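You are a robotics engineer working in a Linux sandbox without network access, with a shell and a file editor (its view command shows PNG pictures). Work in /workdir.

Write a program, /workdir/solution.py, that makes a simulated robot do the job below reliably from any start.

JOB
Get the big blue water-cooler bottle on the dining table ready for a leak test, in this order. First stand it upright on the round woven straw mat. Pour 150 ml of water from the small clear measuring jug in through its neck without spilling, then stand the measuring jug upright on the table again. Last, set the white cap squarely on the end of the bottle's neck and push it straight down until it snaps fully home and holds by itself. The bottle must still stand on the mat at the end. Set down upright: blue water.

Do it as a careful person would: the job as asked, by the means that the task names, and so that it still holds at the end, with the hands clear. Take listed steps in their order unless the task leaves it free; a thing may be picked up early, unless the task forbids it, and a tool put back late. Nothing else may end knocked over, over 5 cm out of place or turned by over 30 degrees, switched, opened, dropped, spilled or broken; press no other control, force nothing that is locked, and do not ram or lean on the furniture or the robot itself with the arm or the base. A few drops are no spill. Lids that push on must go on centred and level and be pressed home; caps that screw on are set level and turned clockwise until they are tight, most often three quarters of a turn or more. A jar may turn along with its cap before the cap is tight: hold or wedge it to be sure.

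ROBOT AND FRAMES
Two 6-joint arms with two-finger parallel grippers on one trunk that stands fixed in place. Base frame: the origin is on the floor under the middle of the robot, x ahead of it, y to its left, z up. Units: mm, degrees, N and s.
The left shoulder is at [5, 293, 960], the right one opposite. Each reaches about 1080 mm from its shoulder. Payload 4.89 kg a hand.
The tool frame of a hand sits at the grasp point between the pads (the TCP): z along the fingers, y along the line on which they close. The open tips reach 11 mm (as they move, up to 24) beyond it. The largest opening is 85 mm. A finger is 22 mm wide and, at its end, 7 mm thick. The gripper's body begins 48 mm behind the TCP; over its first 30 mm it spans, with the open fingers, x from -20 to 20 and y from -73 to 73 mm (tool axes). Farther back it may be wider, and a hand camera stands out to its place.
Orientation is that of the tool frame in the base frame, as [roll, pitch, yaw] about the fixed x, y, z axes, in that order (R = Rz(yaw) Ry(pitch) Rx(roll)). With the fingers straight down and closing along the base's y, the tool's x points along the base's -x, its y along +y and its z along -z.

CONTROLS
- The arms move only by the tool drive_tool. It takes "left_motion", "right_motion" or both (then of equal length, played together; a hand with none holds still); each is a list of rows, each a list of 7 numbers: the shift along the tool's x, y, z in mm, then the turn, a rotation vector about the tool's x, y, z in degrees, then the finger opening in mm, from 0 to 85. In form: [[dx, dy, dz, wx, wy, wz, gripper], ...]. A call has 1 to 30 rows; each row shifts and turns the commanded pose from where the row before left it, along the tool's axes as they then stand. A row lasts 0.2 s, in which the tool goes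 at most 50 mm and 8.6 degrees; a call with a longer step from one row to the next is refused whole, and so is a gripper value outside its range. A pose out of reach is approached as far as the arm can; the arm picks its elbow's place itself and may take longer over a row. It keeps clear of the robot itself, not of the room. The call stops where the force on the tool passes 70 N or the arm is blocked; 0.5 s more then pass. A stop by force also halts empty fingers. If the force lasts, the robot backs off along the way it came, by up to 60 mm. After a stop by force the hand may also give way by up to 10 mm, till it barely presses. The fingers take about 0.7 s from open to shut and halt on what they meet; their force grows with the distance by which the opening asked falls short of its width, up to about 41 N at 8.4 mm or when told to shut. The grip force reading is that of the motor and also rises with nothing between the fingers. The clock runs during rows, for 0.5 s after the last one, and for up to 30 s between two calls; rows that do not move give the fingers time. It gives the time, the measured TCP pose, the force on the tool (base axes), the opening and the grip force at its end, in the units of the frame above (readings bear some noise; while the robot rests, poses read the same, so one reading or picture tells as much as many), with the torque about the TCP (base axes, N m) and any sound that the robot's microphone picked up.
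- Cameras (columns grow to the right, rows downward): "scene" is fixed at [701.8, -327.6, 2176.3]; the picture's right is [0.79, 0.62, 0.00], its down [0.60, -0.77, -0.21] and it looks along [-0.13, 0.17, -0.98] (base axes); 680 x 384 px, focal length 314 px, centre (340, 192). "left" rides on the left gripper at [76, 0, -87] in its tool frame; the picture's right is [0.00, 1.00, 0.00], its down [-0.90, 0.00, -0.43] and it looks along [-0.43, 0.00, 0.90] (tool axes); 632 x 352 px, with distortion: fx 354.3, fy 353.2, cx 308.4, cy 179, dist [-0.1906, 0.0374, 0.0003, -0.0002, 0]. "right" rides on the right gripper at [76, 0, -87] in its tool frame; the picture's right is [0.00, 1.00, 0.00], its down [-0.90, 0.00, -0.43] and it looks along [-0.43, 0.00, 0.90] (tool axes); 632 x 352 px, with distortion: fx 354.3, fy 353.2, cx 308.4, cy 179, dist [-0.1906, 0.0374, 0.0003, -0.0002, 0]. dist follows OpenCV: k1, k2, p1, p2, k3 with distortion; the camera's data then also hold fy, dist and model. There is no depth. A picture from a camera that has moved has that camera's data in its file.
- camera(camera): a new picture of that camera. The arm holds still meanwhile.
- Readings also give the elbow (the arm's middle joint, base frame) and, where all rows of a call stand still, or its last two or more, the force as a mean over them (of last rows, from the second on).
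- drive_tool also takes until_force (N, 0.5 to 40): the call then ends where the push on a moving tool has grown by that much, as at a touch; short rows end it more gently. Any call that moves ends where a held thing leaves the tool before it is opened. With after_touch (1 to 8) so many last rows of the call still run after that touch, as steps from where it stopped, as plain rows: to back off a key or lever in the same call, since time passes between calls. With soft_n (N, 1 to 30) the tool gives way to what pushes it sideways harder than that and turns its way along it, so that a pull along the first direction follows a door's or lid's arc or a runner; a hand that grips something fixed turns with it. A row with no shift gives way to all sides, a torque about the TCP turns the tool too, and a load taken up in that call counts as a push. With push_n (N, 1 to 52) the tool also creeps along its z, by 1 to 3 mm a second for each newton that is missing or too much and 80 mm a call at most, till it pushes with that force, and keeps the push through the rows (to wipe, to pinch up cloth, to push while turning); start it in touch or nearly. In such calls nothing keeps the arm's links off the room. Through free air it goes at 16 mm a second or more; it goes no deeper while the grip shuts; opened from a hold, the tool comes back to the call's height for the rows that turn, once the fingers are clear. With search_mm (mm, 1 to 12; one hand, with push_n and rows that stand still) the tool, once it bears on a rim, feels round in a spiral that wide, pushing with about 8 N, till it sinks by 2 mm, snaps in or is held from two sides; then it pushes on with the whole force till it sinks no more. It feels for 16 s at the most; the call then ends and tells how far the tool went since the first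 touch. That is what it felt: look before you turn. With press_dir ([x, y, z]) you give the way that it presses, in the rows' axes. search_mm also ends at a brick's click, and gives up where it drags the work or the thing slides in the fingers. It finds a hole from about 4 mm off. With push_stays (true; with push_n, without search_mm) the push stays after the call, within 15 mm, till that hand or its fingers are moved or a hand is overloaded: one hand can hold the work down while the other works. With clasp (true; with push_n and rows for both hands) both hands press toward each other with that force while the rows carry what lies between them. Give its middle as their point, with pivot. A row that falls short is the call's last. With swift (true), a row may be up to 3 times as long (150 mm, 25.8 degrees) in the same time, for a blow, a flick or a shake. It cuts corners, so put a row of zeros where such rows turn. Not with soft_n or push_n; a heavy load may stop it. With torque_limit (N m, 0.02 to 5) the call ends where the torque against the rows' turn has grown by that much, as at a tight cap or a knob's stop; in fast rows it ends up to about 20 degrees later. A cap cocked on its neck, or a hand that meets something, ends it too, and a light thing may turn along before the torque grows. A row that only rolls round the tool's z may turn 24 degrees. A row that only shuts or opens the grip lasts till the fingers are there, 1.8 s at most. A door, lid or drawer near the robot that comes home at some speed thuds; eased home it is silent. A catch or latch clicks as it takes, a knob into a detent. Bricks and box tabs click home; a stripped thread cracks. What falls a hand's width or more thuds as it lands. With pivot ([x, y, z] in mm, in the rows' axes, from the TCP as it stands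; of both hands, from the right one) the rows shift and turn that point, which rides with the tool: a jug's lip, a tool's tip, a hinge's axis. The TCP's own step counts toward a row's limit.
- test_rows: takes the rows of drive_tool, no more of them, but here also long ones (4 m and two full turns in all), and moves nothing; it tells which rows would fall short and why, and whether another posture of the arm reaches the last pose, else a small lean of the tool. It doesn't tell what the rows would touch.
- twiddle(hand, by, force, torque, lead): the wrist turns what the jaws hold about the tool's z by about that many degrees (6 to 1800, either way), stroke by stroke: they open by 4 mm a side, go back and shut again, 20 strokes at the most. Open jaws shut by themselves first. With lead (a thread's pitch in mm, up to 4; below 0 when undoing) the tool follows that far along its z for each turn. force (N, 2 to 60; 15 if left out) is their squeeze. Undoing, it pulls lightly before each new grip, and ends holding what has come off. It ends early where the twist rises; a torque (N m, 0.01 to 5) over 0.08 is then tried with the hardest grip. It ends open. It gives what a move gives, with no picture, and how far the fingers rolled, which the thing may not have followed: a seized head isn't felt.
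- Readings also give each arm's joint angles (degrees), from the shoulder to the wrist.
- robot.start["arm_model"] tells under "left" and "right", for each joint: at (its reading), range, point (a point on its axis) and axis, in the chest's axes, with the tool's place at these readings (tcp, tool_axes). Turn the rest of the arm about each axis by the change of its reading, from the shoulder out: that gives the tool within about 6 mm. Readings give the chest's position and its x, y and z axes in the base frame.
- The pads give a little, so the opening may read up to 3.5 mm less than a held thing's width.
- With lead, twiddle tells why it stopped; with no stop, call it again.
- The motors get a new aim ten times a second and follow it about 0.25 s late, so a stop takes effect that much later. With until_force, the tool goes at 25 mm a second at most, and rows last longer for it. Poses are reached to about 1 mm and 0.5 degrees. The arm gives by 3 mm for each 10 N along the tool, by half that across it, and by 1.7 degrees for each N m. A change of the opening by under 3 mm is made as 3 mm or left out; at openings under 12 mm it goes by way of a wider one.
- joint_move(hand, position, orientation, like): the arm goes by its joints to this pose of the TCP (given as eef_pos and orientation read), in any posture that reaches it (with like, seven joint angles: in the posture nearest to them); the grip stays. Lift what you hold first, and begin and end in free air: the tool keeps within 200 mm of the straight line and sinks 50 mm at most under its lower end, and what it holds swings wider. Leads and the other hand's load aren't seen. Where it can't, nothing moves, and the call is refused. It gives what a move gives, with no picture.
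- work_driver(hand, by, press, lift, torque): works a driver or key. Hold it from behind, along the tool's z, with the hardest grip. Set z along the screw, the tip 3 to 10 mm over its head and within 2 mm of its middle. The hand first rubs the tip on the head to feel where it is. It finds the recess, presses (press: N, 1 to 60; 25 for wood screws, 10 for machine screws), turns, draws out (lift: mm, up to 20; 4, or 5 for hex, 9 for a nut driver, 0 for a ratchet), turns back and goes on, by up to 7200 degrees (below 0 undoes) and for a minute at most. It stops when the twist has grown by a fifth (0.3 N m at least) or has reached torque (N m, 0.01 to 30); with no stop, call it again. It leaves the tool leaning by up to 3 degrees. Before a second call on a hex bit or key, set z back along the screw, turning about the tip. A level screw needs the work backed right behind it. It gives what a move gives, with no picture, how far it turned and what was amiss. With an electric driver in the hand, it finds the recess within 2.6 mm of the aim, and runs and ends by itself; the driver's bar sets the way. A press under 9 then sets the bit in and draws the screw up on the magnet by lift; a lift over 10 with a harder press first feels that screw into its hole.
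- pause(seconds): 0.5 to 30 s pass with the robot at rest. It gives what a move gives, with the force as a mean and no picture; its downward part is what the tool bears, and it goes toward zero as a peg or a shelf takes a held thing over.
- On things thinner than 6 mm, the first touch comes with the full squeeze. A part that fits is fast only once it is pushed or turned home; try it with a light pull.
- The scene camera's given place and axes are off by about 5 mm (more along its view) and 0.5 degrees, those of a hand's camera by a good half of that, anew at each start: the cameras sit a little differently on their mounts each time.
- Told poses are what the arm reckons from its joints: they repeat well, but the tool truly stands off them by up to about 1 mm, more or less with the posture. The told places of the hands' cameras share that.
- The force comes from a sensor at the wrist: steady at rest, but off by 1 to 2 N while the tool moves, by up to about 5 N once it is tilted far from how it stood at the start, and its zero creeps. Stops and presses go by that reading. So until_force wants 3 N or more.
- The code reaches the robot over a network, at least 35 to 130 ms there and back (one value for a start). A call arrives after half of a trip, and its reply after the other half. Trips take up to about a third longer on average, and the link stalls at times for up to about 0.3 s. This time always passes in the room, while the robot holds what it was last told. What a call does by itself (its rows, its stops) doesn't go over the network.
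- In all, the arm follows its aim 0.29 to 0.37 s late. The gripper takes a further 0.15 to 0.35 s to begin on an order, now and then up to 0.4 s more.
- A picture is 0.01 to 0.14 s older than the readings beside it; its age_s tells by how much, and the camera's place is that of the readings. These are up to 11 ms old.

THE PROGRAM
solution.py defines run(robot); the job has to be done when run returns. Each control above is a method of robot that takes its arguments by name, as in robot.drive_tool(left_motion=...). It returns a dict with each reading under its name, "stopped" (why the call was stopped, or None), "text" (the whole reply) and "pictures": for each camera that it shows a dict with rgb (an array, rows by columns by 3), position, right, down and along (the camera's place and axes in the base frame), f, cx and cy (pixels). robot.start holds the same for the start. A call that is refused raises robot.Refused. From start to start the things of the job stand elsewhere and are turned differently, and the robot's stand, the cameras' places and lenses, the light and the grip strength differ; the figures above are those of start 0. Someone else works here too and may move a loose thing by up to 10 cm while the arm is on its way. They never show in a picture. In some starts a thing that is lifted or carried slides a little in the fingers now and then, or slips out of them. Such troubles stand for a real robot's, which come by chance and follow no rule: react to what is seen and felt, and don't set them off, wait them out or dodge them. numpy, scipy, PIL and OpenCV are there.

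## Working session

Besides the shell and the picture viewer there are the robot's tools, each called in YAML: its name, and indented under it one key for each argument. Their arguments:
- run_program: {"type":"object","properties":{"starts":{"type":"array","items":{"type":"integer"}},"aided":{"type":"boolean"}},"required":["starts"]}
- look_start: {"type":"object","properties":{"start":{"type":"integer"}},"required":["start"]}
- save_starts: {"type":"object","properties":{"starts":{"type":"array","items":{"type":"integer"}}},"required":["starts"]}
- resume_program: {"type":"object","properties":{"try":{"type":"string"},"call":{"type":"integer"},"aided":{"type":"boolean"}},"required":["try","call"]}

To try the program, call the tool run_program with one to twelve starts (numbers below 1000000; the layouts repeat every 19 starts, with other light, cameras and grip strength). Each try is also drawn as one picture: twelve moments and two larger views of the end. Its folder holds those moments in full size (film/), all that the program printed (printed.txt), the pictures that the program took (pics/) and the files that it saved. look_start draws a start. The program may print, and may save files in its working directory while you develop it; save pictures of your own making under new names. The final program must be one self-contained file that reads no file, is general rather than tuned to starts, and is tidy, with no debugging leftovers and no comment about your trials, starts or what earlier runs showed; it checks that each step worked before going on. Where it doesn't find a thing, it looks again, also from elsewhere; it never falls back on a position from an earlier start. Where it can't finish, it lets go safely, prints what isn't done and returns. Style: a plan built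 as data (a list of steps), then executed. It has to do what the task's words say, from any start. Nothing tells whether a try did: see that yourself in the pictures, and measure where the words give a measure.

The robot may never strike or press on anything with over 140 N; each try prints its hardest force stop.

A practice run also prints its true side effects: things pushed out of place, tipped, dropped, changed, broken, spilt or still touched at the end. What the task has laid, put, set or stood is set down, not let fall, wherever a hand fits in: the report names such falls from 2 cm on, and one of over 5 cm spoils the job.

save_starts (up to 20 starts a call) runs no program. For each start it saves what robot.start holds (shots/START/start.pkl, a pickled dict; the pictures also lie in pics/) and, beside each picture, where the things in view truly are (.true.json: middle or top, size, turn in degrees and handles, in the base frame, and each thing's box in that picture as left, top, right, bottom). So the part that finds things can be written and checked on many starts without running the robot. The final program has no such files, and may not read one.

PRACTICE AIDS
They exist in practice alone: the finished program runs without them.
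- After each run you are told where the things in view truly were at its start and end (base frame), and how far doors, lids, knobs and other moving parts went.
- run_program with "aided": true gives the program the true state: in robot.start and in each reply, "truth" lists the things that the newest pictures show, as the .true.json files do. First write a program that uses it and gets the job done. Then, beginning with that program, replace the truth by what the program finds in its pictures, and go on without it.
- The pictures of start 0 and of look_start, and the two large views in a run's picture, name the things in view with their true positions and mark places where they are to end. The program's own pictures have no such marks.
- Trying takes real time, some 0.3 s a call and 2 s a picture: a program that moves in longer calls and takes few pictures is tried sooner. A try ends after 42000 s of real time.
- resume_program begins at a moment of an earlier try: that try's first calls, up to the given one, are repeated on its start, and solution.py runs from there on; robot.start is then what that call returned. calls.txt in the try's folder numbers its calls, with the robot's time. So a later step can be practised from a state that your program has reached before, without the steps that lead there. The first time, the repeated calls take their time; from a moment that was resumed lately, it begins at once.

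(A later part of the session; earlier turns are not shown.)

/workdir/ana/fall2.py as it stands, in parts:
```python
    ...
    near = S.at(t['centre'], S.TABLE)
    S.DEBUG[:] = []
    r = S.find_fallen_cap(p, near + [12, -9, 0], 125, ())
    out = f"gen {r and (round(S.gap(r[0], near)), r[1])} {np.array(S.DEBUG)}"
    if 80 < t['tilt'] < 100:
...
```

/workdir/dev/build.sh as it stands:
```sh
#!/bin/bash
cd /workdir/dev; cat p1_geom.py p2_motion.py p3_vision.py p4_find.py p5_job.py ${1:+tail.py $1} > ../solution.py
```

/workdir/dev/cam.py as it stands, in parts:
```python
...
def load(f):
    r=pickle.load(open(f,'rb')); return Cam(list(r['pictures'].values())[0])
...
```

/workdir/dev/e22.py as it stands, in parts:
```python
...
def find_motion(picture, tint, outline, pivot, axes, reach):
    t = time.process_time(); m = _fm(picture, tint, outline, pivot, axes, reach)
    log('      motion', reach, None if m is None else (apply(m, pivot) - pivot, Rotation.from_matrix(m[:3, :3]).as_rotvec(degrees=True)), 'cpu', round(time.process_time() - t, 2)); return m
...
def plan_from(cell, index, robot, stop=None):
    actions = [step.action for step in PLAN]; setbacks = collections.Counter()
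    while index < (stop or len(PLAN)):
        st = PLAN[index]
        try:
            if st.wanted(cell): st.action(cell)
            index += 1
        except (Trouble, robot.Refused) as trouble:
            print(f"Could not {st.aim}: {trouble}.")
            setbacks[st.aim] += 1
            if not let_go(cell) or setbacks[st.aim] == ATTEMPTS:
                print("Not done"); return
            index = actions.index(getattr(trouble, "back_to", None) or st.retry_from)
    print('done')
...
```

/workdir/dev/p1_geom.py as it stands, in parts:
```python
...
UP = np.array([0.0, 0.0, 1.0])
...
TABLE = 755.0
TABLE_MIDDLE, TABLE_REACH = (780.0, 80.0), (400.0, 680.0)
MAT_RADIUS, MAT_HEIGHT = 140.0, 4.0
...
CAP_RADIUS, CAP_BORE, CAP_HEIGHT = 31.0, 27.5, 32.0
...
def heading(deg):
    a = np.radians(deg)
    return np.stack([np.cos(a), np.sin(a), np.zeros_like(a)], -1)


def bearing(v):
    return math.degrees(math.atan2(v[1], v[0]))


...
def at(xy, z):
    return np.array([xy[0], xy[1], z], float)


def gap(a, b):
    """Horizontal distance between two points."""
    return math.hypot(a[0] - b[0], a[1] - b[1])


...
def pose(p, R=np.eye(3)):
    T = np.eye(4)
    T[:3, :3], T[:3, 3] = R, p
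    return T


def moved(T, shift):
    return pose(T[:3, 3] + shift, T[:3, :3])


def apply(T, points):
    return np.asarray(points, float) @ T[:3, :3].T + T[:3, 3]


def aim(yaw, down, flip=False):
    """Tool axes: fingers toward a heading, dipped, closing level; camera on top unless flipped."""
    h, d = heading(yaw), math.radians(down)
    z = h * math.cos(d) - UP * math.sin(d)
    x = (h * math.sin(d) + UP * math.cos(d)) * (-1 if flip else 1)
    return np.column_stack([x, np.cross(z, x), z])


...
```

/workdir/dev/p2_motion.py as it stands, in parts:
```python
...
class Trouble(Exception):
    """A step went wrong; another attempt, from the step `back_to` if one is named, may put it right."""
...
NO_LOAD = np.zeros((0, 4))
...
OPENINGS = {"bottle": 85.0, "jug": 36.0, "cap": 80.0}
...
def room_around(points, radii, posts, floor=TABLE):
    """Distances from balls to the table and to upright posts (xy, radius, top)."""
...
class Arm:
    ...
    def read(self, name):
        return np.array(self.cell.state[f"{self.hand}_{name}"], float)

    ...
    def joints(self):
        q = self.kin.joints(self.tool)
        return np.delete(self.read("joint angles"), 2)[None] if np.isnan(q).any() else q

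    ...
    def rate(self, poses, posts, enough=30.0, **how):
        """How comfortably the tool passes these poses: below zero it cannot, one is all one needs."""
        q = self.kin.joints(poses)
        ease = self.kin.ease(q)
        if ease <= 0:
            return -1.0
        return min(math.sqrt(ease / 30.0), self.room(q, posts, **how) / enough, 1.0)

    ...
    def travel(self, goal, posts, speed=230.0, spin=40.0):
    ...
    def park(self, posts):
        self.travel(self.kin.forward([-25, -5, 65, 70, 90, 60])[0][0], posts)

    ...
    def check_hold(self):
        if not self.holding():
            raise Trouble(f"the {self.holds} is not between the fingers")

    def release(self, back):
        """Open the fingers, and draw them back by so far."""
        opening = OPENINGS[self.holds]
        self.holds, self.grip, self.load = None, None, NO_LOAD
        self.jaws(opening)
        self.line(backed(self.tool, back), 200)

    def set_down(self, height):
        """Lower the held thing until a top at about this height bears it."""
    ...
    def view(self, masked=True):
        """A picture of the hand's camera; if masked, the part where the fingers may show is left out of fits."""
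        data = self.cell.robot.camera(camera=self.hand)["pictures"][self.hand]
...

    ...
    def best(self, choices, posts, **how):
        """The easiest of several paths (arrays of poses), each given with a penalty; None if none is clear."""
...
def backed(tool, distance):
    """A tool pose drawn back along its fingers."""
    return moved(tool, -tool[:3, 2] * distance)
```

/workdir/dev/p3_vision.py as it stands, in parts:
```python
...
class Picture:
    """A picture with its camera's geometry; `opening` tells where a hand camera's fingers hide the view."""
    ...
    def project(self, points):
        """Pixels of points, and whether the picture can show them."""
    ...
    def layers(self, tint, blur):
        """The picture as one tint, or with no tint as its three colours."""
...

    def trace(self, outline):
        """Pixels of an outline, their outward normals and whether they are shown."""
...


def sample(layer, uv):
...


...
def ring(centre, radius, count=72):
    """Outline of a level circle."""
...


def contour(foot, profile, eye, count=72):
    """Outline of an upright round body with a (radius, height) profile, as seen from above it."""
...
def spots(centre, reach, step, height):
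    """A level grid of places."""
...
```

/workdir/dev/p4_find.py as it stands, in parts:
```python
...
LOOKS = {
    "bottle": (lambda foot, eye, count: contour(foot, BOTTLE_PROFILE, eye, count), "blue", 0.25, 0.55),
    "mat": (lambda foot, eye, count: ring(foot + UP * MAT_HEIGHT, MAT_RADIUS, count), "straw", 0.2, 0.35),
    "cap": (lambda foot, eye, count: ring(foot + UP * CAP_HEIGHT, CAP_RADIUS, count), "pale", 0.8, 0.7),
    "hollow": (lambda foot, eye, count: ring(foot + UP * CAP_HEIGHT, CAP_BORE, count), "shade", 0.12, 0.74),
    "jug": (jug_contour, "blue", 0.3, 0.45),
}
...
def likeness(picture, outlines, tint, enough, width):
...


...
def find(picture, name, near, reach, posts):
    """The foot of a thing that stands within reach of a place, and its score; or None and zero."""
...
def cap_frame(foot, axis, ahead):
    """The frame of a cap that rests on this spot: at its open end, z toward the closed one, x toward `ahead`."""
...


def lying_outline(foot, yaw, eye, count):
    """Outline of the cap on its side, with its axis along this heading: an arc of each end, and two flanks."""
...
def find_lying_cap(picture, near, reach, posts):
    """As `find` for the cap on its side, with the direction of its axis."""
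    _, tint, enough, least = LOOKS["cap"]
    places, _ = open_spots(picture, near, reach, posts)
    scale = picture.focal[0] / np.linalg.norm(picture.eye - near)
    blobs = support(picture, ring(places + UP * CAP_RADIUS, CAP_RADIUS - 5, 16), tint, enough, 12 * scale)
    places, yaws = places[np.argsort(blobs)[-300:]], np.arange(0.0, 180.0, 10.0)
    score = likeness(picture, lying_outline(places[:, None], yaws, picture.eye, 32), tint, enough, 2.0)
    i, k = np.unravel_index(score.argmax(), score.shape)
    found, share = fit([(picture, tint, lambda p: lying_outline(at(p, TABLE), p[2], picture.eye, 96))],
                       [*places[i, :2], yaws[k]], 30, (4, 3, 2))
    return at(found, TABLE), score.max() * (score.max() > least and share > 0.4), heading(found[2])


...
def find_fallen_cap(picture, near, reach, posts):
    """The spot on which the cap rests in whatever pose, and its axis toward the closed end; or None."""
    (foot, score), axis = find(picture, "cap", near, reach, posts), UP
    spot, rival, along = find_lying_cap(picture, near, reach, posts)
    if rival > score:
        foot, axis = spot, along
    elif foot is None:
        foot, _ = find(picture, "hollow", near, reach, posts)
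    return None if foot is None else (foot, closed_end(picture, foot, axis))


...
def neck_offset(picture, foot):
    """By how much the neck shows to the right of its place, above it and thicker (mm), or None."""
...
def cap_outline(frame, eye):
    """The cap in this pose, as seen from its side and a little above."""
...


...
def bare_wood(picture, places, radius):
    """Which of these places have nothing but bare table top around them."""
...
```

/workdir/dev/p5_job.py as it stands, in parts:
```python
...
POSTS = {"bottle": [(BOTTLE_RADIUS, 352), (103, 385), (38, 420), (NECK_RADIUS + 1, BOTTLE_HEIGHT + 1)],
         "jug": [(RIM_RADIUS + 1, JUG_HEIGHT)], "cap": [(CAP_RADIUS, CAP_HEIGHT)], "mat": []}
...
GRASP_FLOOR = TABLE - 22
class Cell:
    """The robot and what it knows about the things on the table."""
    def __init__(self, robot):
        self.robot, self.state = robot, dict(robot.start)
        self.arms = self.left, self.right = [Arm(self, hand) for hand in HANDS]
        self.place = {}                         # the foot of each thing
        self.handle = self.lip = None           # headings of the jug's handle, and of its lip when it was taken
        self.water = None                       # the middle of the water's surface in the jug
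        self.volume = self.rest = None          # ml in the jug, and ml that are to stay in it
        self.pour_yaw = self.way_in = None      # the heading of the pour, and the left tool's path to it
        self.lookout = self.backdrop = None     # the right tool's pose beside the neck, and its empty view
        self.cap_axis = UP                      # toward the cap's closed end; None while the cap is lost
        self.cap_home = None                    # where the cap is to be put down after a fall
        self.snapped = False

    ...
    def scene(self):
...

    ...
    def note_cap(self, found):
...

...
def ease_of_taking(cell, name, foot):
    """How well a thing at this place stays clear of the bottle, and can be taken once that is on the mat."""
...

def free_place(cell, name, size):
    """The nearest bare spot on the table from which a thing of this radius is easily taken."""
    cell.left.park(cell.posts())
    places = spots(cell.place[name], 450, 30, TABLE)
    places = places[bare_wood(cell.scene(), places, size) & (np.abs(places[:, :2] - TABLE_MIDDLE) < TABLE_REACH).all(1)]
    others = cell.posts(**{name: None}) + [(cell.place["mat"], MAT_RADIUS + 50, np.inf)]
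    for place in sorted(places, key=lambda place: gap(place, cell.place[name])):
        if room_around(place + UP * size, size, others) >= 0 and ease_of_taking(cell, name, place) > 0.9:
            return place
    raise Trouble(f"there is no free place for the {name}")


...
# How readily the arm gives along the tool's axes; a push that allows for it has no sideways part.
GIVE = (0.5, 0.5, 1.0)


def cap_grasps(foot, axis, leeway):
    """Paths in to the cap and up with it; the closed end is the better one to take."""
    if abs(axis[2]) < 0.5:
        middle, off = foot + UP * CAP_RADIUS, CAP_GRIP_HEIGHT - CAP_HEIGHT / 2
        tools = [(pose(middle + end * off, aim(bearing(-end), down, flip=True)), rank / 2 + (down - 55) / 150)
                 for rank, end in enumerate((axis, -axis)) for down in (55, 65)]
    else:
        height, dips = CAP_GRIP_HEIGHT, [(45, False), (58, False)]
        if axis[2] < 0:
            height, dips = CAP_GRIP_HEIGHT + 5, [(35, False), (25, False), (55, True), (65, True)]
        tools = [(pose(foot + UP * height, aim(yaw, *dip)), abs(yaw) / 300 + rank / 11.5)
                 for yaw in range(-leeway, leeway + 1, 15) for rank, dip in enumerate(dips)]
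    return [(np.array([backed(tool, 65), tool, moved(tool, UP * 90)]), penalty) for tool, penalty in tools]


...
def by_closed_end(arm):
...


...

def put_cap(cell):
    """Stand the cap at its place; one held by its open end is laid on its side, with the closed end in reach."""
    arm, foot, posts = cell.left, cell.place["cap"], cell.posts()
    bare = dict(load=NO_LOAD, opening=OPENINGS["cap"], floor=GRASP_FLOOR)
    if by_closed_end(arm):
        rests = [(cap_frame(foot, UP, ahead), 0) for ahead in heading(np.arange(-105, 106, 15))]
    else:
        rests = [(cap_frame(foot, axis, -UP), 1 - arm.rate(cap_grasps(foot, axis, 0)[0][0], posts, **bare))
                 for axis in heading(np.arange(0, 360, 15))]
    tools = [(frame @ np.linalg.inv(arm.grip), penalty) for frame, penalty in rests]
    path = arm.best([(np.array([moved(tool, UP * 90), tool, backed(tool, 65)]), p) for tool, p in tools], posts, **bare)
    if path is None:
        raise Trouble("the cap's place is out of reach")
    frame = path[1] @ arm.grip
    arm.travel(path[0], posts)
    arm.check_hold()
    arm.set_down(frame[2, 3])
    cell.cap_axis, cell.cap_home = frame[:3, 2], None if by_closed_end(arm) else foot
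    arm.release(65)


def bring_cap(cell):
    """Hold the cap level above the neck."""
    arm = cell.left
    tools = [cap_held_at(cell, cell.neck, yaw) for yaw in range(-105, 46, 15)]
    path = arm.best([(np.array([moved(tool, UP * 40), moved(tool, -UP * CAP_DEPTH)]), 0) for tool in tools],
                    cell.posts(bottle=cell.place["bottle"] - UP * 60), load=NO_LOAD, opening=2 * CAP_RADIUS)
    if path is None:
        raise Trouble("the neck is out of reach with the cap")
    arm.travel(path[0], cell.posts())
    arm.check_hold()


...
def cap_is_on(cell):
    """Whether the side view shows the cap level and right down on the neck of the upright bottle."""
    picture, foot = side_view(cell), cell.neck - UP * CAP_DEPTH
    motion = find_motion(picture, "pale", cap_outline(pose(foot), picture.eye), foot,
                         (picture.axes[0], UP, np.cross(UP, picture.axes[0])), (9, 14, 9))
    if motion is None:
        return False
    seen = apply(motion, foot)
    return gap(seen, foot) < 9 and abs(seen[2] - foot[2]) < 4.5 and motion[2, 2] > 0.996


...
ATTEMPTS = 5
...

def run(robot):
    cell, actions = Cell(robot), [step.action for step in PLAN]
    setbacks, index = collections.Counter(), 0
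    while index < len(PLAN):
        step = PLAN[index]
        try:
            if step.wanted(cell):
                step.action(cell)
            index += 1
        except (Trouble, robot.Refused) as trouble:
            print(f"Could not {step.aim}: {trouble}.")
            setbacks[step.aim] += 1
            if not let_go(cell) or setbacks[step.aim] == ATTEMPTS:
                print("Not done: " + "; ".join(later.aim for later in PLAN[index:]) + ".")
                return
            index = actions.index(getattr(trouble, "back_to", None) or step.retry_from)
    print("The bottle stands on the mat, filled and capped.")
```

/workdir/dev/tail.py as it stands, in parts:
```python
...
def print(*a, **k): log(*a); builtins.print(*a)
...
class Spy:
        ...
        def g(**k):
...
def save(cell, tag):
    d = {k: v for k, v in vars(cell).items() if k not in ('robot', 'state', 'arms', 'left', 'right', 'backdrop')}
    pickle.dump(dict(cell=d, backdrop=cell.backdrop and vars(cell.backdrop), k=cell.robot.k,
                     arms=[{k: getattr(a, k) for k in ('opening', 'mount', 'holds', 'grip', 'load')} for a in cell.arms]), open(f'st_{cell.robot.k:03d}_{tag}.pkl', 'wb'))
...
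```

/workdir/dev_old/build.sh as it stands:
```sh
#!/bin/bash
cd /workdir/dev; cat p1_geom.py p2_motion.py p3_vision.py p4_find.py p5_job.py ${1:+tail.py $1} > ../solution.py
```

View /tmp/m1.png

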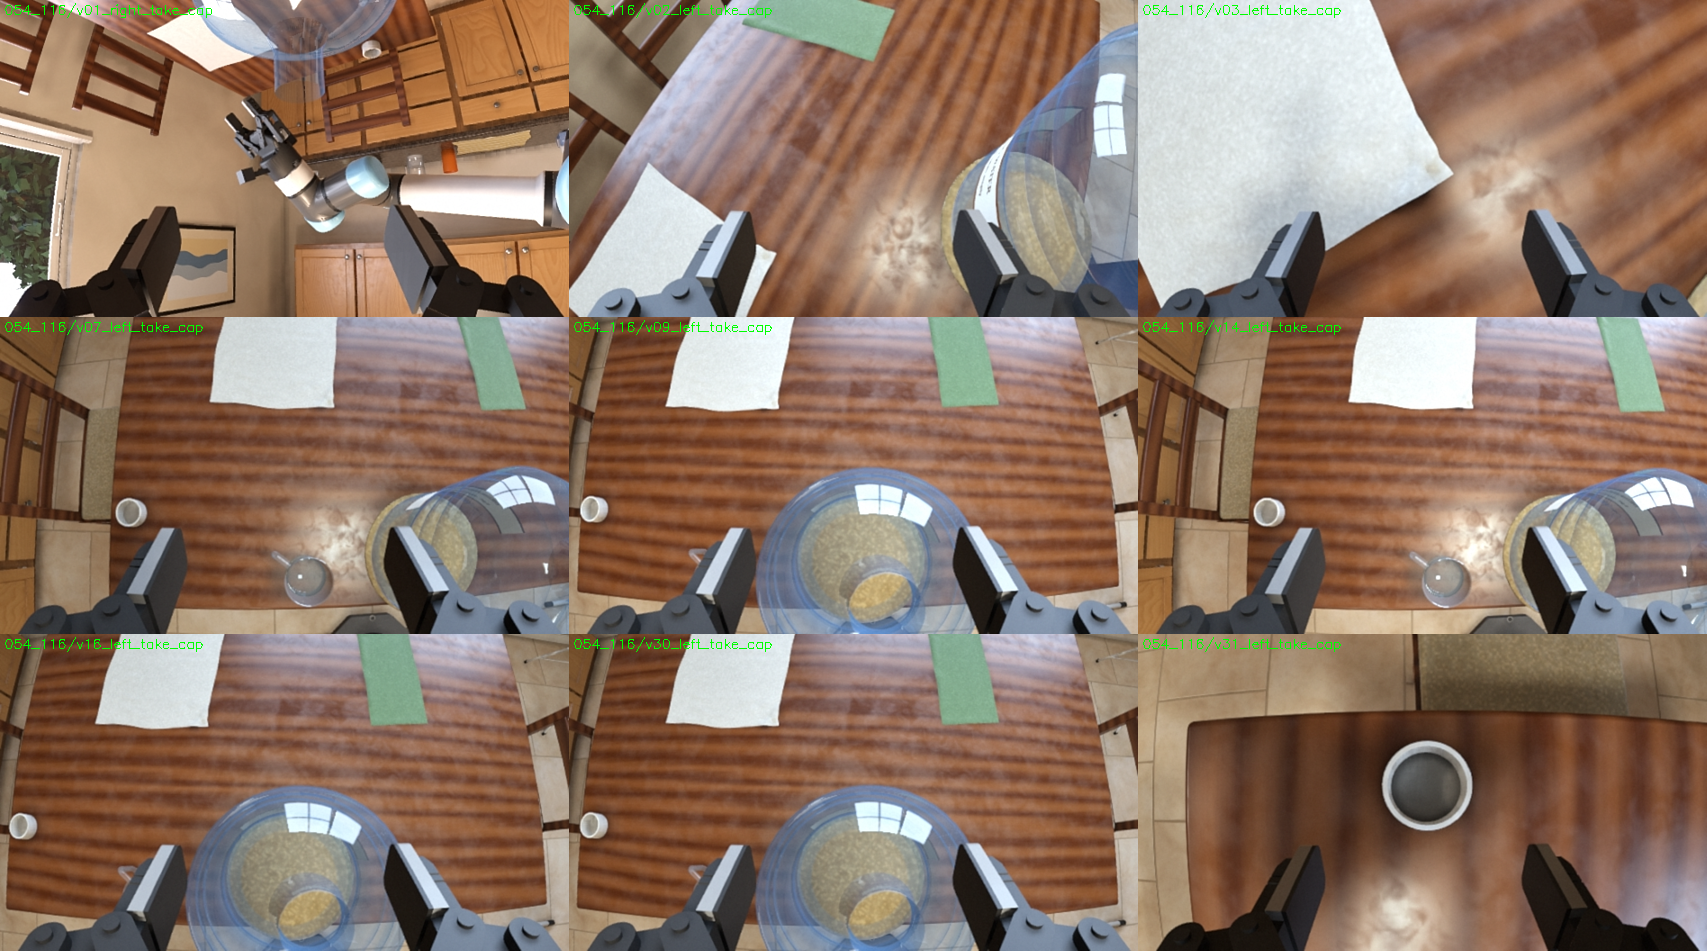

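```bash
cd /workdir; dev/build.sh; python3 ana/fall1.py 2>&1 | head -0; cat > ana/fall3.py <<'EOF'
import sys, pickle, glob, numpy as np
sys.path.insert(0, '/workdir'); import solution as S
np.set_printoptions(precision=0, suppress=True)
for k in ('cap', 'hollow'): S.LOOKS[k] = S.LOOKS[k][:3] + (0.2,)
S.LOOKS['sil'] = (lambda foot, eye, count: S.contour(foot, [(31, 0), (31, 32)], eye, count), 'pale', 0.8, 0.2)
for f in sys.argv[1:]:
    d = pickle.load(open(f, 'rb')); cam, data = list(d['pictures'].items())[0]
    p = S.Picture(data, opening=None if cam == 'scene' else 85.0)
    near, reach = S.at(S.TABLE_MIDDLE, S.TABLE), np.add(S.TABLE_REACH, (0, 80))
    pl = d['cell']['place']
    posts = [(pl[k], r, S.TABLE + top) for k in ('bottle', 'jug') if k in pl for r, top in S.POSTS[k]]
    out = []
    for name in ('cap', 'sil', 'hollow'):
        foot, sc = S.find(p, name, near, reach, posts); out.append(f"{name} {sc:.2f} {None if foot is None else foot[:2]}")
    foot, sc, ax = S.find_lying_cap(p, near, reach, posts); out.append(f"lying {sc:.2f} {foot[:2]}")
    print(f[5:-4].replace('start', '')[:22], ' | '.join(out))
EOF
python3 ana/fall3.py runs/054_start116/v0[5-9]_* runs/054_start116/v1[456]_* runs/04[012]*/v0[3-6]* runs/053_start135/v0[345]_*
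cat > ana/bare.py <<'EOF'
import sys, pickle, glob, numpy as np
sys.path.insert(0, '/workdir'); import solution as S
res = {}
for tag, pat in (('capped', 'runs/0[23][478]*/v*_right_check_result.pkl'), ('seated', 'runs/0[23][478]*/v*_right_press_cap.pkl'), ('bare', 'runs/0[23][478]*/v*_right_watch_neck.pkl')):
    for f in sorted(glob.glob(pat)):
        d = pickle.load(open(f, 'rb')); c = d['cell']
        p = S.Picture(d['pictures']['right'], c['mount'][1], 85.0)
        off = S.neck_offset(p, c['place']['bottle'])
        foot = c['place']['bottle'] + S.UP * (478 - 28)
        on = S.find_motion(p, "pale", S.cap_outline(S.pose(foot), p.eye), foot, (p.axes[0], S.UP, np.cross(S.UP, p.axes[0])), (9, 14, 9))
        key = (tag, off is not None, on is not None); res.setdefault(key, []).append(None if on is None else round(S.apply(on, foot)[2] - foot[2], 1))
for k, v in res.items(): print(k, len(v), sorted(x for x in v if x is not None))
EOF
python3 ana/bare.py | sed 's/np.float64//g; s/[()]//g' | cut -c1-400
```

```text
054_116/v05_scene_take cap 0.00 None | sil 0.00 None | hollow 0.61 [948.  68.] | lying 0.42 [923. 301.]
054_116/v06_scene_take cap 0.00 None | sil 0.00 None | hollow 0.62 [948.  68.] | lying 0.42 [923. 301.]
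054_116/v07_left_take_ cap 0.69 [631. 731.] | sil 0.65 [639. 734.] | hollow 0.59 [ 733. -357.] | lying 0.60 [638. 729.]
054_116/v08_right_take cap 0.00 None | sil 0.00 None | hollow 0.67 [1063.  548.] | lying 0.42 [ 411. -414.]
054_116/v09_left_take_ cap 0.66 [637. 731.] | sil 0.71 [636. 734.] | hollow 0.60 [922.  68.] | lying 0.81 [635. 720.]
054_116/v14_left_take_ cap 0.68 [628. 730.] | sil 0.71 [639. 734.] | hollow 0.58 [ 733. -359.] | lying 0.60 [638. 728.]
054_116/v15_right_take cap 0.39 [1123.  255.] | sil 0.00 None | hollow 0.68 [1068.  541.] | lying 0.47 [1139.  257.]
054_116/v16_left_take_ cap 0.61 [637. 731.] | sil 0.66 [636. 734.] | hollow 0.60 [922.  68.] | lying 0.81 [635. 720.]
040_138/v03_scene_far cap 0.73 [748.   3.] | sil 0.72 [744.  10.] | hollow 0.62 [924. -12.] | lying 0.84 [745.   8.]
040_138/v04_left_far cap 0.00 None | sil 0.54 [765.  12.] | hollow 0.57 [1038. -429.] | lying 0.69 [756.  23.]
040_138/v05_right_far cap 0.66 [755.  25.] | sil 0.60 [758.  30.] | hollow 0.67 [931. 516.] | lying 0.79 [758.  26.]
040_138/v06_left_far cap 0.69 [750.  22.] | sil 0.64 [ 877. -532.] | hollow 0.56 [927.  17.] | lying 0.86 [756.  24.]
041_126/v03_scene_far cap 0.85 [722. 264.] | sil 0.94 [722. 270.] | hollow 0.59 [928.  13.] | lying 0.85 [722. 264.]
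041_126/v04_left_far cap 0.79 [728. 258.] | sil 0.85 [731. 255.] | hollow 0.59 [922.  29.] | lying 0.68 [731. 256.]
041_126/v05_right_far cap 0.82 [730. 251.] | sil 0.92 [731. 252.] | hollow 0.70 [943. 486.] | lying 0.82 [727. 241.]
041_126/v06_left_far cap 0.88 [729. 257.] | sil 0.94 [730. 258.] | hollow 0.61 [461. 254.] | lying 0.75 [727. 256.]
042_29/v03_scene_far cap 0.47 [ 420. -664.] | sil 0.54 [ 423. -639.] | hollow 0.84 [1026.  380.] | lying 0.48 [ 431. -636.]
042_29/v04_left_far cap 0.00 None | sil 0.43 [573.  57.] | hollow 0.85 [1037.  377.] | lying 0.63 [644.  57.]
042_29/v05_right_far cap 0.43 [644.  72.] | sil 0.41 [ 399. -410.] | hollow 0.79 [1040.  388.] | lying 0.62 [645.  56.]
042_29/v06_left_far cap 0.49 [ 916. -675.] | sil 0.00 None | hollow 0.83 [1037.  381.] | lying 0.53 [401. -57.]
053_135/v03_scene_take cap 0.43 [652. 807.] | sil 0.00 None | hollow 0.60 [926.  61.] | lying 0.44 [1157.  490.]
053_135/v04_scene_take cap 0.42 [653. 807.] | sil 0.00 None | hollow 0.60 [926.  61.] | lying 0.44 [1163.  486.]
053_135/v05_left_take_ cap 0.70 [702. 116.] | sil 0.64 [704. 110.] | hollow 0.58 [933.  82.] | lying 0.67 [702. 116.]
'capped', True, True 32 [-1.2, -1.2, -1.0, -0.9, -0.9, -0.9, -0.8, -0.8, -0.8, -0.7, -0.7, -0.7, -0.7, -0.7, -0.7, -0.6, -0.5, -0.5, -0.5, -0.5, -0.5, -0.4, -0.4, -0.4, -0.2, -0.2, -0.1, -0.1, -0.1, -0.1, 0.1, 0.2]
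'seated', True, True 31 [0.1, 0.2, 0.3, 0.3, 0.4, 0.5, 0.5, 0.6, 0.6, 0.6, 0.7, 0.7, 0.7, 0.7, 0.8, 0.8, 1.0, 1.0, 1.0, 1.1, 1.1, 1.3, 1.3, 1.3, 1.3, 1.3, 1.4, 1.5, 1.5, 1.6, 1.8]
'seated', False, True 1 [1.2]
'bare', True, True 26 [-13.4, -10.6, -9.7, -9.6, -9.0, -8.9, -8.9, -8.3, -8.3, -7.1, -7.1, -6.6, -6.1, -5.5, -5.3, -4.9, -4.7, -4.6, -4.0, -3.5, -3.2, -3.0, -2.9, -2.8, -1.0, -0.7]
'bare', True, False 12 []
```

```bash
cd /workdir; cat > ana/lay.py <<'EOF'
import sys, pickle, glob, numpy as np
sys.path.insert(0, '/workdir'); import solution as S
np.set_printoptions(precision=1, suppress=True, linewidth=200)
for run, n in (('052_start136', 3), ('053_start135', 2)):
    d = pickle.load(open(sorted(glob.glob(f'runs/{run}/v0[59]_left*'))[0 if n == 3 else -1], 'rb'))
    class R: start = pickle.load(open(f'shots/{n}/start.pkl', 'rb'))
    cell = S.Cell(R); cell.state.update(d['state']); cell.place = d['cell']['place']; cell.handle = d['cell']['handle']
    arm = cell.left; foot = cell.place['cap']; posts = cell.posts(cap=None); print(run, foot, cell.place['bottle'], cell.place['jug'])
    bare = dict(load=S.NO_LOAD, opening=80, floor=S.GRASP_FLOOR)
    for a in range(-180, 180, 30):
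        axis = S.heading(a); g = S.cap_grasps(foot, axis, 0)
        extra = [arm.rate(np.array([S.backed(t, 65), t, S.moved(t, S.UP * 90)]), posts, **bare) for t in [S.pose(foot + S.UP * 31, S.aim(a, dn, False)) for dn in (35, 25)]]
        print(a, np.array([arm.rate(p, posts, **bare) for p, _ in g]), np.array(extra), arm.kin.joints(g[0][0][1])[0].round())
EOF
python3 ana/lay.py; python3 -c "
import pickle; s=pickle.load(open('/workdir/shots/3/start.pkl','rb')); print(s['arm_model']['left']['range'])"
```

```text
052_start136 [825.8 408.2 755. ] [644.9 224.4 759. ] [551.3 524.2 755. ]
-180 [-0.3 -0.5 -1.  -1. ] [-1. -1.] [-11.  46. 101. 181.  83.  -9.]
-150 [-3.1 -2.4 -1.  -0.3] [-1. -1.] [ -4.  48.  96. 176. 104.  21.]
-120 [-5.1 -3.9  0.9  1. ] [-1. -1.] [  0.  50.  86. 155. 120.  55.]
-90 [-3.9 -3.2  1.   1. ] [1.  0.9] [  2.  55.  70. 123. 125.  92.]
-60 [-1.3 -1.5  1.   1. ] [-0.6 -1.4] [  0.  63.  48.  91. 120. 126.]
-30 [-1.  -0.6  0.5  0.9] [-2.3 -2.5] [ -3.  75.  20.  65. 108. 152.]
0 [-1.  -1.  -0.3 -0.5] [-2.8 -2.5] [ -8.  nan  nan  nan  94. 174.]
30 [-1.  -0.3 -3.1 -2.4] [-3.8 -3.8] [ -13.   75.   19.   61.   80. -166.]
60 [ 0.9  1.  -5.1 -3.9] [-5.5 -6. ] [ -17.   62.   47.   82.   67. -143.]
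90 [ 1.   1.  -3.9 -3.2] [-4.3 -4.1] [ -20.   53.   70.  109.   57. -114.]
120 [ 1.   1.  -1.3 -1.5] [-1. -1.] [-20.  47.  88. 141.  56. -78.]
150 [ 0.5  0.9 -1.  -0.6] [-1. -1.] [-18.  46.  98. 169.  65. -42.]
053_start135 [851.2 251.  755. ] [536.4  72.1 759. ] [514.2 348.6 755. ]
-180 [ 0.1  0.4 -1.  -1. ] [-1. -1.] [  3.  50.  91. 176.  92.   3.]
-150 [-2.2 -1.1 -1.  -1. ] [-1. -1.] [  9.  52.  84. 165. 111.  34.]
-120 [-2.4 -1.2  0.8  1. ] [-1. -1.] [ 12.  56.  71. 139. 123.  69.]
-90 [-0.6  0.2  1.   1. ] [0.9 0.7] [ 13.  63.  49. 104. 124. 105.]
-60 [-1.  -1.9  1.   1. ] [0.4 0. ] [ 10.  82.   7.  64. 116. 136.]
-30 [-1.  -1.   0.7  1. ] [-1.9 -1.8] [  7.  nan  nan  nan 103. 161.]
0 [-1.  -1.   0.1  0.4] [-1. -1.] [   2.   nan   nan   nan   89. -178.]
30 [-1.  -1.  -2.2 -1.1] [-3.5 -4.3] [  -2.   nan   nan   nan   75. -157.]
60 [ 0.8  1.  -2.4 -1.2] [-3.7 -4. ] [  -6.   66.   41.   84.   62. -132.]
90 [ 1.   1.  -0.6  0.2] [-1.7 -1. ] [  -8.   55.   67.  117.   55. -100.]
120 [ 1.   1.  -1.  -1.9] [-1. -1.] [ -7.  50.  84. 149.  58. -63.]
150 [ 0.7  1.  -1.  -1. ] [-1. -1.] [ -3.  49.  91. 171.  72. -28.]
[[-170.0, 170.0], [-95.0, 112.0], [0.0, 0.0], [2.0, 164.0], [-66.0, 273.0], [-170.0, 170.0], [-175.0, 175.0]]
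```

```bash
cd /workdir; cat > ana/bare.py <<'EOF'
import sys, pickle, glob, numpy as np
sys.path.insert(0, '/workdir'); import solution as S
np.set_printoptions(precision=2, suppress=True, linewidth=200)
res = {}
def load(f):
    d = pickle.load(open(f, 'rb')); return S.Picture(d['pictures']['right'], d['cell']['mount'][1], 85.0), d['cell']
for run in sorted(glob.glob('runs/0[23][478]*')):
    w = sorted(glob.glob(run + '/v*_right_watch_neck.pkl'))
    if not w: continue
    back = load(w[-1])[0]
    for tag in ('check_result', 'press_cap', 'bring_jug', 'seat_cap'):
        for f in sorted(glob.glob(f'{run}/v*_right_{tag}.pkl'))[:1]:
            p, c = load(f)
            foot = c['place']['bottle'] + S.UP * 450
            side = foot + p.axes[0] * np.linspace(-24, 24, 9)[:, None, None] + S.UP * np.linspace(2, 20, 5)[:, None]
            uv = p.project(side)[0]
            blue = np.median(S.sample(p.layers('blue', 1)[0], uv)); pale = np.median(S.sample(p.layers('pale', 1)[0], uv))
            diff = np.median(np.abs(S.sample(p.layers('shade', 1)[0], uv) - S.sample(back.layers('shade', 1)[0], uv)))
            diff2 = np.median(np.linalg.norm([S.sample(a - b, uv) for a, b in zip(p.layers(None, 1), back.layers(None, 1))], axis=0))
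            res.setdefault(tag, []).append((blue, pale, diff, diff2))
for k, v in res.items(): print(k, len(v), '\n', np.percentile(v, [0, 5, 50, 95, 100], axis=0).T)
EOF
python3 ana/bare.py
```

```text
check_result 32 
 [[ -0.17  -0.15  -0.11  -0.01   0.01]
 [  1.74   1.81   2.09   2.36   2.51]
 [  0.73   0.75   0.87   1.01   1.03]
 [190.62 193.44 217.36 261.13 286.75]]
press_cap 32 
 [[ -0.2   -0.18  -0.12  -0.02   0.01]
 [  1.63   1.77   2.03   2.28   2.38]
 [  0.74   0.77   0.84   0.97   0.99]
 [177.37 188.92 217.49 252.35 262.13]]
bring_jug 35 
 [[-0.39 -0.34 -0.23 -0.09 -0.07]
 [ 0.57  0.63  0.76  0.88  0.98]
 [ 0.01  0.01  0.05  0.1   0.16]
 [ 2.48  2.84  8.19 23.51 32.54]]
seat_cap 32 
 [[-0.35 -0.33 -0.24 -0.1  -0.08]
 [ 0.59  0.62  0.77  0.87  0.9 ]
 [ 0.01  0.02  0.04  0.1   0.11]
 [ 2.37  2.77  7.63 18.43 19.07]]
```

```bash
cd /workdir/dev; python3 - <<'EOF'
def sub(f, a, b):
    s = open(f).read()
    assert s.count(a) == 1, (f, a, s.count(a))
    open(f, 'w').write(s.replace(a, b))
f = 'p4_find.py'
sub(f, '''    "hollow": (lambda foot, eye, count: ring(foot + UP * CAP_HEIGHT, CAP_BORE, count), "shade", 0.12, 0.74),
''', '''    "fallen cap": (lambda foot, eye, count: ring(foot + UP * CAP_HEIGHT, CAP_RADIUS, count), "pale", 0.8, 0.58),
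    "hollow": (lambda foot, eye, count: ring(foot + UP * CAP_HEIGHT, CAP_BORE, count), "shade", 0.12, 0.74),
''')
sub(f, '''find(picture, "cap", near, reach, posts), UP''', '''find(picture, "fallen cap", near, reach, posts), UP''')
sub(f, '''    score = likeness(picture, lying_outline(places[:, None], yaws, picture.eye, 32), tint, enough, 2.0)
''', '''    outlines = lying_outline(places[:, None], yaws, picture.eye, 32)
    score = likeness(picture, outlines, tint, enough, 2.0) * picture.trace(outlines)[2].mean(-1)
''')
f = 'p5_job.py'
sub(f, '''def free_place(cell, name, size):
    """The nearest bare spot on the table from which a thing of this radius is easily taken."""
    cell.left.park(cell.posts())
    places = spots(cell.place[name], 450, 30, TABLE)
    places = places[bare_wood(cell.scene(), places, size) & (np.abs(places[:, :2] - TABLE_MIDDLE) < TABLE_REACH).all(1)]
    others = cell.posts(**{name: None}) + [(cell.place["mat"], MAT_RADIUS + 50, np.inf)]
    for place in sorted(places, key=lambda place: gap(place, cell.place[name])):
        if room_around(place + UP * size, size, others) >= 0 and ease_of_taking(cell, name, place) > 0.9:
            return place
''', '''def bare_spots(cell, picture, name, size):
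    """Spots of bare table top with room for a thing of this radius, the nearest to its place first."""
    places = spots(cell.place[name][:2], 450, 30, TABLE)
    places = places[bare_wood(picture, places, size) & (np.abs(places[:, :2] - TABLE_MIDDLE) < TABLE_REACH).all(1)]
    others = cell.posts(**{name: None}) + [(cell.place["mat"], MAT_RADIUS + 50, np.inf)]
    return sorted(places[room_around(places + UP * size, size, others) >= 0], key=lambda spot: gap(spot, cell.place[name]))


def free_place(cell, name, size):
    """The nearest bare spot from which a thing of this radius is easily taken."""
    cell.left.park(cell.posts())
    for place in bare_spots(cell, cell.scene(), name, size):
        if ease_of_taking(cell, name, place) > 0.9:
            return place
''')
sub(f, "rank / 2 + (down - 55) / 150)", "rank + (down - 55) / 150)")
s = open(f).read()
a = s.index('def put_cap(cell)'); b = s.index('def bring_cap(cell)')
new = '''def way_down(arm, frame):
    """The path that puts the held cap down in this frame and leaves it."""
    tool = frame @ np.linalg.inv(arm.grip)
    return np.array([moved(tool, UP * 90), tool, backed(tool, 65)])


def turning_place(cell):
    """The frame in which the cap, held by its open end, can be laid down and then taken by the closed one."""
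    arm, posts = cell.left, cell.posts()
    for foot in bare_spots(cell, cell.first_view, "cap", 65):
        for axis in heading(np.arange(0, 360, 30)):
            frame = cap_frame(foot, axis, -UP)
            if all(arm.rate(path, posts, 40.0, **AT_CAP) > 0.9
                   for path in (way_down(arm, frame), cap_grasps(foot, axis, 0)[0][0])):
                return frame
    raise Trouble("there is no place to turn the cap over")


def put_cap(cell):
    """Stand the cap at its place, or lay it on its side if it is held by its open end."""
    arm, upright = cell.left, by_closed_end(cell.left)
    frames = ([cap_frame(cell.place["cap"], UP, ahead) for ahead in heading(np.arange(-105, 106, 15))]
              if upright else [turning_place(cell)])
    path = arm.best([(way_down(arm, frame), 0) for frame in frames], cell.posts(), **AT_CAP)
    if path is None:
        raise Trouble("the cap's place is out of reach")
    frame = path[1] @ arm.grip
    arm.travel(path[0], cell.posts())
    arm.check_hold()
    arm.set_down(frame[2, 3])
    cell.note_cap((at(apply(frame, UP * CAP_HEIGHT / 2), TABLE), frame[:3, 2]))
    if upright:
        cell.cap_home = None
    arm.release(65)


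'''
open(f, 'w').write(s[:a] + new + s[b:])
sub(f, '''GIVE = (0.5, 0.5, 1.0)
''', '''GIVE = (0.5, 0.5, 1.0)
# How clearances are reckoned with the fingers round the cap on the table.
AT_CAP = dict(load=NO_LOAD, opening=OPENINGS["cap"], floor=GRASP_FLOOR)
''')
sub(f, '''        self.place = {}   ''', '''        self.first_view = Picture(robot.start["pictures"]["scene"])
        self.place = {}   ''')
sub(f, '''    motion = find_motion(picture, "pale", cap_outline(pose(foot), picture.eye), foot,
                         (picture.axes[0], UP, np.cross(UP, picture.axes[0])), (9, 14, 9))
    if motion is None:
        return False
''', '''    motion = find_motion(picture, "pale", cap_outline(pose(foot), picture.eye), foot,
                         (picture.axes[0], UP, np.cross(UP, picture.axes[0])), (9, 14, 9))
    across, _ = picture.project(foot + UP * 10 + picture.axes[0] * np.linspace(-22, 22, 12)[:, None])
    now, bare = (np.median(sample(view.layers("pale", 2.0)[0], across)) for view in (picture, cell.backdrop))
    if motion is None or now < 1.5 * bare:
        return False
''')
sub('e22.py', "def run(robot):\n    par =", '''def run(robot):
    if 'scene' not in robot.start.get('pictures', {}):
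        robot.start['pictures'] = pickle.load(open(glob.glob('/workdir/runs/%s/v01_scene*' % {209: '037_start136', 167: '037_start135', 160: '028_start116'}[round(robot.start['t'])])[0], 'rb'))['pictures']
    par =''')
sub('e22.py', "setbacks[st.aim] == ATTEMPTS", "setbacks[st.aim] == 2")
sub('tail.py', "('robot', 'state', 'arms', 'left', 'right', 'backdrop')", "('robot', 'state', 'arms', 'left', 'right', 'backdrop', 'first_view')")
EOF
cat > ../ana/lay2.py <<'EOF'
import sys, pickle, glob, time, numpy as np
sys.path.insert(0, '/workdir'); import solution as S
np.set_printoptions(precision=1, suppress=True, linewidth=200)
for run in sorted(glob.glob('runs/0[23][478]_*')):
    fs = sorted(glob.glob(run + '/v*_left_take_cap.pkl'))
    if not fs: continue
    d = pickle.load(open(fs[0], 'rb')); n = int(run.split('start')[1]) % 19
    class R: start = pickle.load(open(f'shots/{n}/start.pkl', 'rb'))
    R.start['pictures'] = pickle.load(open(glob.glob(run + '/v01_scene*')[0], 'rb'))['pictures']
    cell = S.Cell(R); cell.state.update(d['state']); cell.place = d['cell']['place']; cell.handle = d['cell']['handle']
    arm = cell.left; foot = cell.place['cap']; out = []
    for dip in ((35, False), (55, True)):
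        tool = S.pose(foot + S.UP * 29, S.aim(0, *dip)); arm.holds = 'cap'
        arm.grip = np.linalg.inv(tool) @ S.cap_frame(foot, -S.UP, tool[:3, 2]); t = time.process_time()
        try: fr = S.turning_place(cell); out.append(f'{fr[:2, 3].round()} {S.bearing(fr[:3, 2]):.0f} {time.process_time() - t:.1f}s')
        except S.Trouble as e: out.append(f'NONE {time.process_time() - t:.1f}s')
    print(run[5:], n, foot[:2].round(), *out, sep='  ')
EOF
./build.sh; cd ..; python3 ana/lay2.py | awk '!s[$2]++'; python3 ana/fall2.py runs/043*/v*near*.pkl runs/04[45]*/v0[23]*near*.pkl 2>&1 | tail -n 1; sed -i 's/S.DEBUG\[:\] = \[\]/pass/; s/ {np.array(S.DEBUG)}//' ana/fall2.py;  python3 ana/fall2.py runs/043*/v*near*.pkl runs/04[45]*/v0[23]*near*.pkl runs/04[678]*/v0[5-7]_left* | cut -c1-150
```

```text
024_start114  0  [851. 199.]  [513. 513.] -60 1.2s  [529. 423.] -120 0.9s
024_start115  1  [790. 241.]  [528. 527.] 120 1.6s  [558. 555.] -120 1.3s
024_start117  3  [851. 381.]  [799. 608.] 120 0.5s  [783. 635.] -60 0.4s
024_start118  4  [789. 351.]  [767. 547.] 120 0.5s  [685. 569.] -30 0.5s
024_start119  5  [850. 502.]  [768. 638.] 120 0.4s  [752. 666.] -60 0.3s
024_start120  6  [849. 248.]  [827. 414.] 120 0.2s  [819. 474.] -90 0.3s
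024_start122  8  [821. 269.]  [769. 465.] 120 0.4s  [693. 553.] -60 0.8s
024_start128  14  [670. 380.]  [610. 576.] -90 0.6s  [588. 544.] -120 0.5s
024_start130  16  [722. 500.]  [646. 612.] 150 0.4s  [616. 628.] -150 0.5s
024_start131  17  [791. 289.]  [791. 573.] 90 0.7s  [791. 605.] -90 0.6s
024_start132  18  [838. 439.]  [756. 665.] 120 0.8s  [740. 693.] -60 0.7s
028_start116  2  [848. 252.]  [750. 356.] -60 0.2s  [818. 448.] -90 0.5s
028_start121  7  [848. 200.]  [796. 336.] 120 0.3s  [706. 396.] 120 0.6s
028_start123  9  [850. 249.]  [820. 505.] -90 0.7s  [820. 505.] -90 0.6s
028_start124  10  [849. 201.]  [767. 308.] 120 0.2s  [677. 428.] 120 0.9s
028_start125  11  [900. 198.]  [818. 364.] 120 0.3s  [870. 454.] -90 0.5s
028_start126  12  [849. 201.]  [587. 517.] 120 1.4s  [557. 514.] -120 1.3s
028_start127  13  [609. 409.]  [557. 545.] 120 0.5s  [623. 537.] -150 0.3s
028_start129  15  [849. 151.]  [557. 498.] 120 1.3s  [557. 495.] -120 1.1s
AttributeError: module 'solution' has no attribute 'DEBUG'
043_138/v02_left_near0_90 90 -71.0 gen (2, array([-0.94, -0.33, -0.  ])) | (3, -168) | (2, 26) | (2, -160)
043_138/v03_left_near-90_65 90 -71.0 gen (2, array([-0.94, -0.33, -0.  ])) | (1, -169) | (2, -157) | (2, -160)
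043_138/v04_left_near0_65 90 -71.0 gen (2, array([0.94, 0.33, 0.  ])) | (2, 11) | (2, 21) | (2, 27)
043_138/v05_left_near20_70 90 -71.0 gen (2, array([0.94, 0.33, 0.  ])) | (2, 21) | (2, 13) | (2, 16)
044_126/v02_left_near0_90 180 -154.0 gen (3, array([-0., -0., -1.]))
044_126/v03_left_near-90_65 180 -154.0 gen (3, array([-0., -0., -1.]))
045_29/v02_left_near0_90 180 -116.0 gen (3, array([-0., -0., -1.]))
045_29/v03_left_near-90_65 180 -116.0 gen (3, array([-0., -0., -1.]))
046_138/v05_left_recover 90 -71.0 gen None | (3, 26) | (3, 16) | (3, 17)
046_138/v06_left_recover 90 -71.0 gen None | (3, 21) | (3, 24) | (3, 12)
047_126/v05_left_recover 89 163.0 gen None | (5, -108) | (5, -114) | (5, -114)
047_126/v06_left_recover 89 163.0 gen None | (8, -104) | (8, -109) | (8, -100)
048_29/v05_left_recover 180 -116.0 gen (4, array([-0., -0., -1.]))
048_29/v06_left_recover 90 165.0 gen (103, array([0., 0., 1.])) | (3, 75) | (4, 83) | (4, 79)
048_29/v07_left_recover 90 165.0 gen None | (3, 80) | (7, 78) | (3, 79)
```

```bash
cd /workdir/dev; ./build.sh e22.py; echo late > par.txt
```

```text
(no output)
```

resume_program:
  try: "037_start136"
  call: 77
  aided: true

```text
start 136: the program ran to its end; ended at 299 s after 41 calls; force stops 0; side effects: none; picture: runs/055_start136/film.png
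truly, at the start (base frame, mm): five-gallon water jug middle [664.0, -179.0, 994.0], turned -104.0 degrees; woven place mat middle [641.0, 235.0, 757.0], turned 76.0 degrees; measuring jug middle [535.0, 507.0, 818.0], turned -118.0 degrees; dining table top [650.0, 50.0, 755.0], turned 90.0 degrees
truly, at the end (base frame, mm): five-gallon water jug middle [642.0, 225.0, 998.0], turned -104.0 degrees; woven place mat middle [641.0, 235.0, 757.0], turned 76.0 degrees; measuring jug middle [537.0, 506.0, 818.0], turned -121.0 degrees; dining table top [650.0, 50.0, 755.0], turned 90.0 degrees; water jug cap middle [642.0, 225.0, 1224.0], turned 126.0 degrees
done
```

```bash
cd /workdir; for d in runs/055*; do echo $d; cut -c1-150 $d/log.txt | head -40; done
```

```text
runs/055_start136
      motion (9, 14, 9) None cpu 0.17
      fallen 2 213.9 [806.6 310.  755. ] [-0. -0. -1.] truth None
      fallen 3 218.9 [804.4 312.3 755. ] [-0. -0. -1.] truth ([802.0, 312.0, 771.0], 180, 93.0)
      fallen 4 228.6 [803.8 311.1 755. ] [-0. -0. -1.] truth ([802.0, 312.0, 771.0], 180, 93.0)
       254.0 ["stopped in row 11 (left hand): the force on the tool changed by as much as was asked; the commanded pose now lies on the row's line, as
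      put 257.4 [795.8 618.2 755. ] [ 0.5 -0.9 -0. ]
      motion (12, 14, 3) (array([-6.6, -4.4,  0. ]), array([ 0. ,  0. , -0.1])) cpu 0.14
      follow 5 261.8 [789.2 613.8 755. ] [ 0.5 -0.9 -0. ] truth ([788.0, 613.0, 786.0], 90, 29.0)
take_cap call 102 t 270.7 wall 120 {'bottle': [2.9, -0.6], 'mat': [4.6, -3.4], 'jug': [3.5, 0.2]}
bring_cap call 103 t 275.5 wall 131 {'bottle': [2.9, -0.6], 'mat': [4.6, -3.4], 'jug': [3.5, 0.2]}
      motion (9, 14, 12) (array([ 4.6, -1.5,  0.3]), array([ 0.1,  0.1, -0. ])) cpu 0.11
      motion (5, 10, 0.5) (array([-1.4,  1.3,  0. ]), array([0., 0., 0.])) cpu 0.08
       279.7 ["stopped in row 4 (left hand): the force on the tool changed by as much as was asked; the commanded pose now lies on the row's line, as 
       282.7 ["stopped in row 12 (left hand): the force on the tool changed by as much as was asked; the commanded pose now lies on the row's line, as
seat_cap call 110 t 286.3 wall 158 {'bottle': [2.9, -0.6], 'mat': [4.6, -3.4], 'cap': [179.8, 184.2], 'jug': [3.5, 0.2]}
    cap ([646.0, 224.0, 1293.0], 0, [1276.0, 1309.0]) neck [ 644.9  224.4 1237. ]
      motion (9, 14, 9) (array([-0.2,  0.1,  0.8]), array([0.1, 0.2, 0. ])) cpu 0.1
       294.4 ["stopped in row 6 (left hand): the force on the tool changed by as much as was asked; the commanded pose now lies on the row's line, as 
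       296.3 ['heard: snap']
    push 32 t 296.3 [ 644.8  224.6 1262.8] [-178.9    0.2 -105.2] F [ 2.8 -0.2 29.3] M [  7. -12.   2.] w 0.0 21.2
press_cap call 116 t 299.2 wall 185 {'bottle': [2.9, -0.6], 'mat': [4.6, -3.4], 'cap': [183.8, 183.2], 'jug': [3.5, 0.2]}
      motion (9, 14, 9) (array([-0.1,  0. , -0.7]), array([0.1, 0.3, 0. ])) cpu 0.12
check_result call 117 t 299.2 wall 186 {'bottle': [2.9, -0.6], 'mat': [4.6, -3.4], 'cap': [183.8, 183.2], 'jug': [3.5, 0.2]}
    cap ([642.0, 225.0, 1224.0], 0, [1208.0, 1240.0]) neck [ 644.9  224.4 1237. ]
done
```

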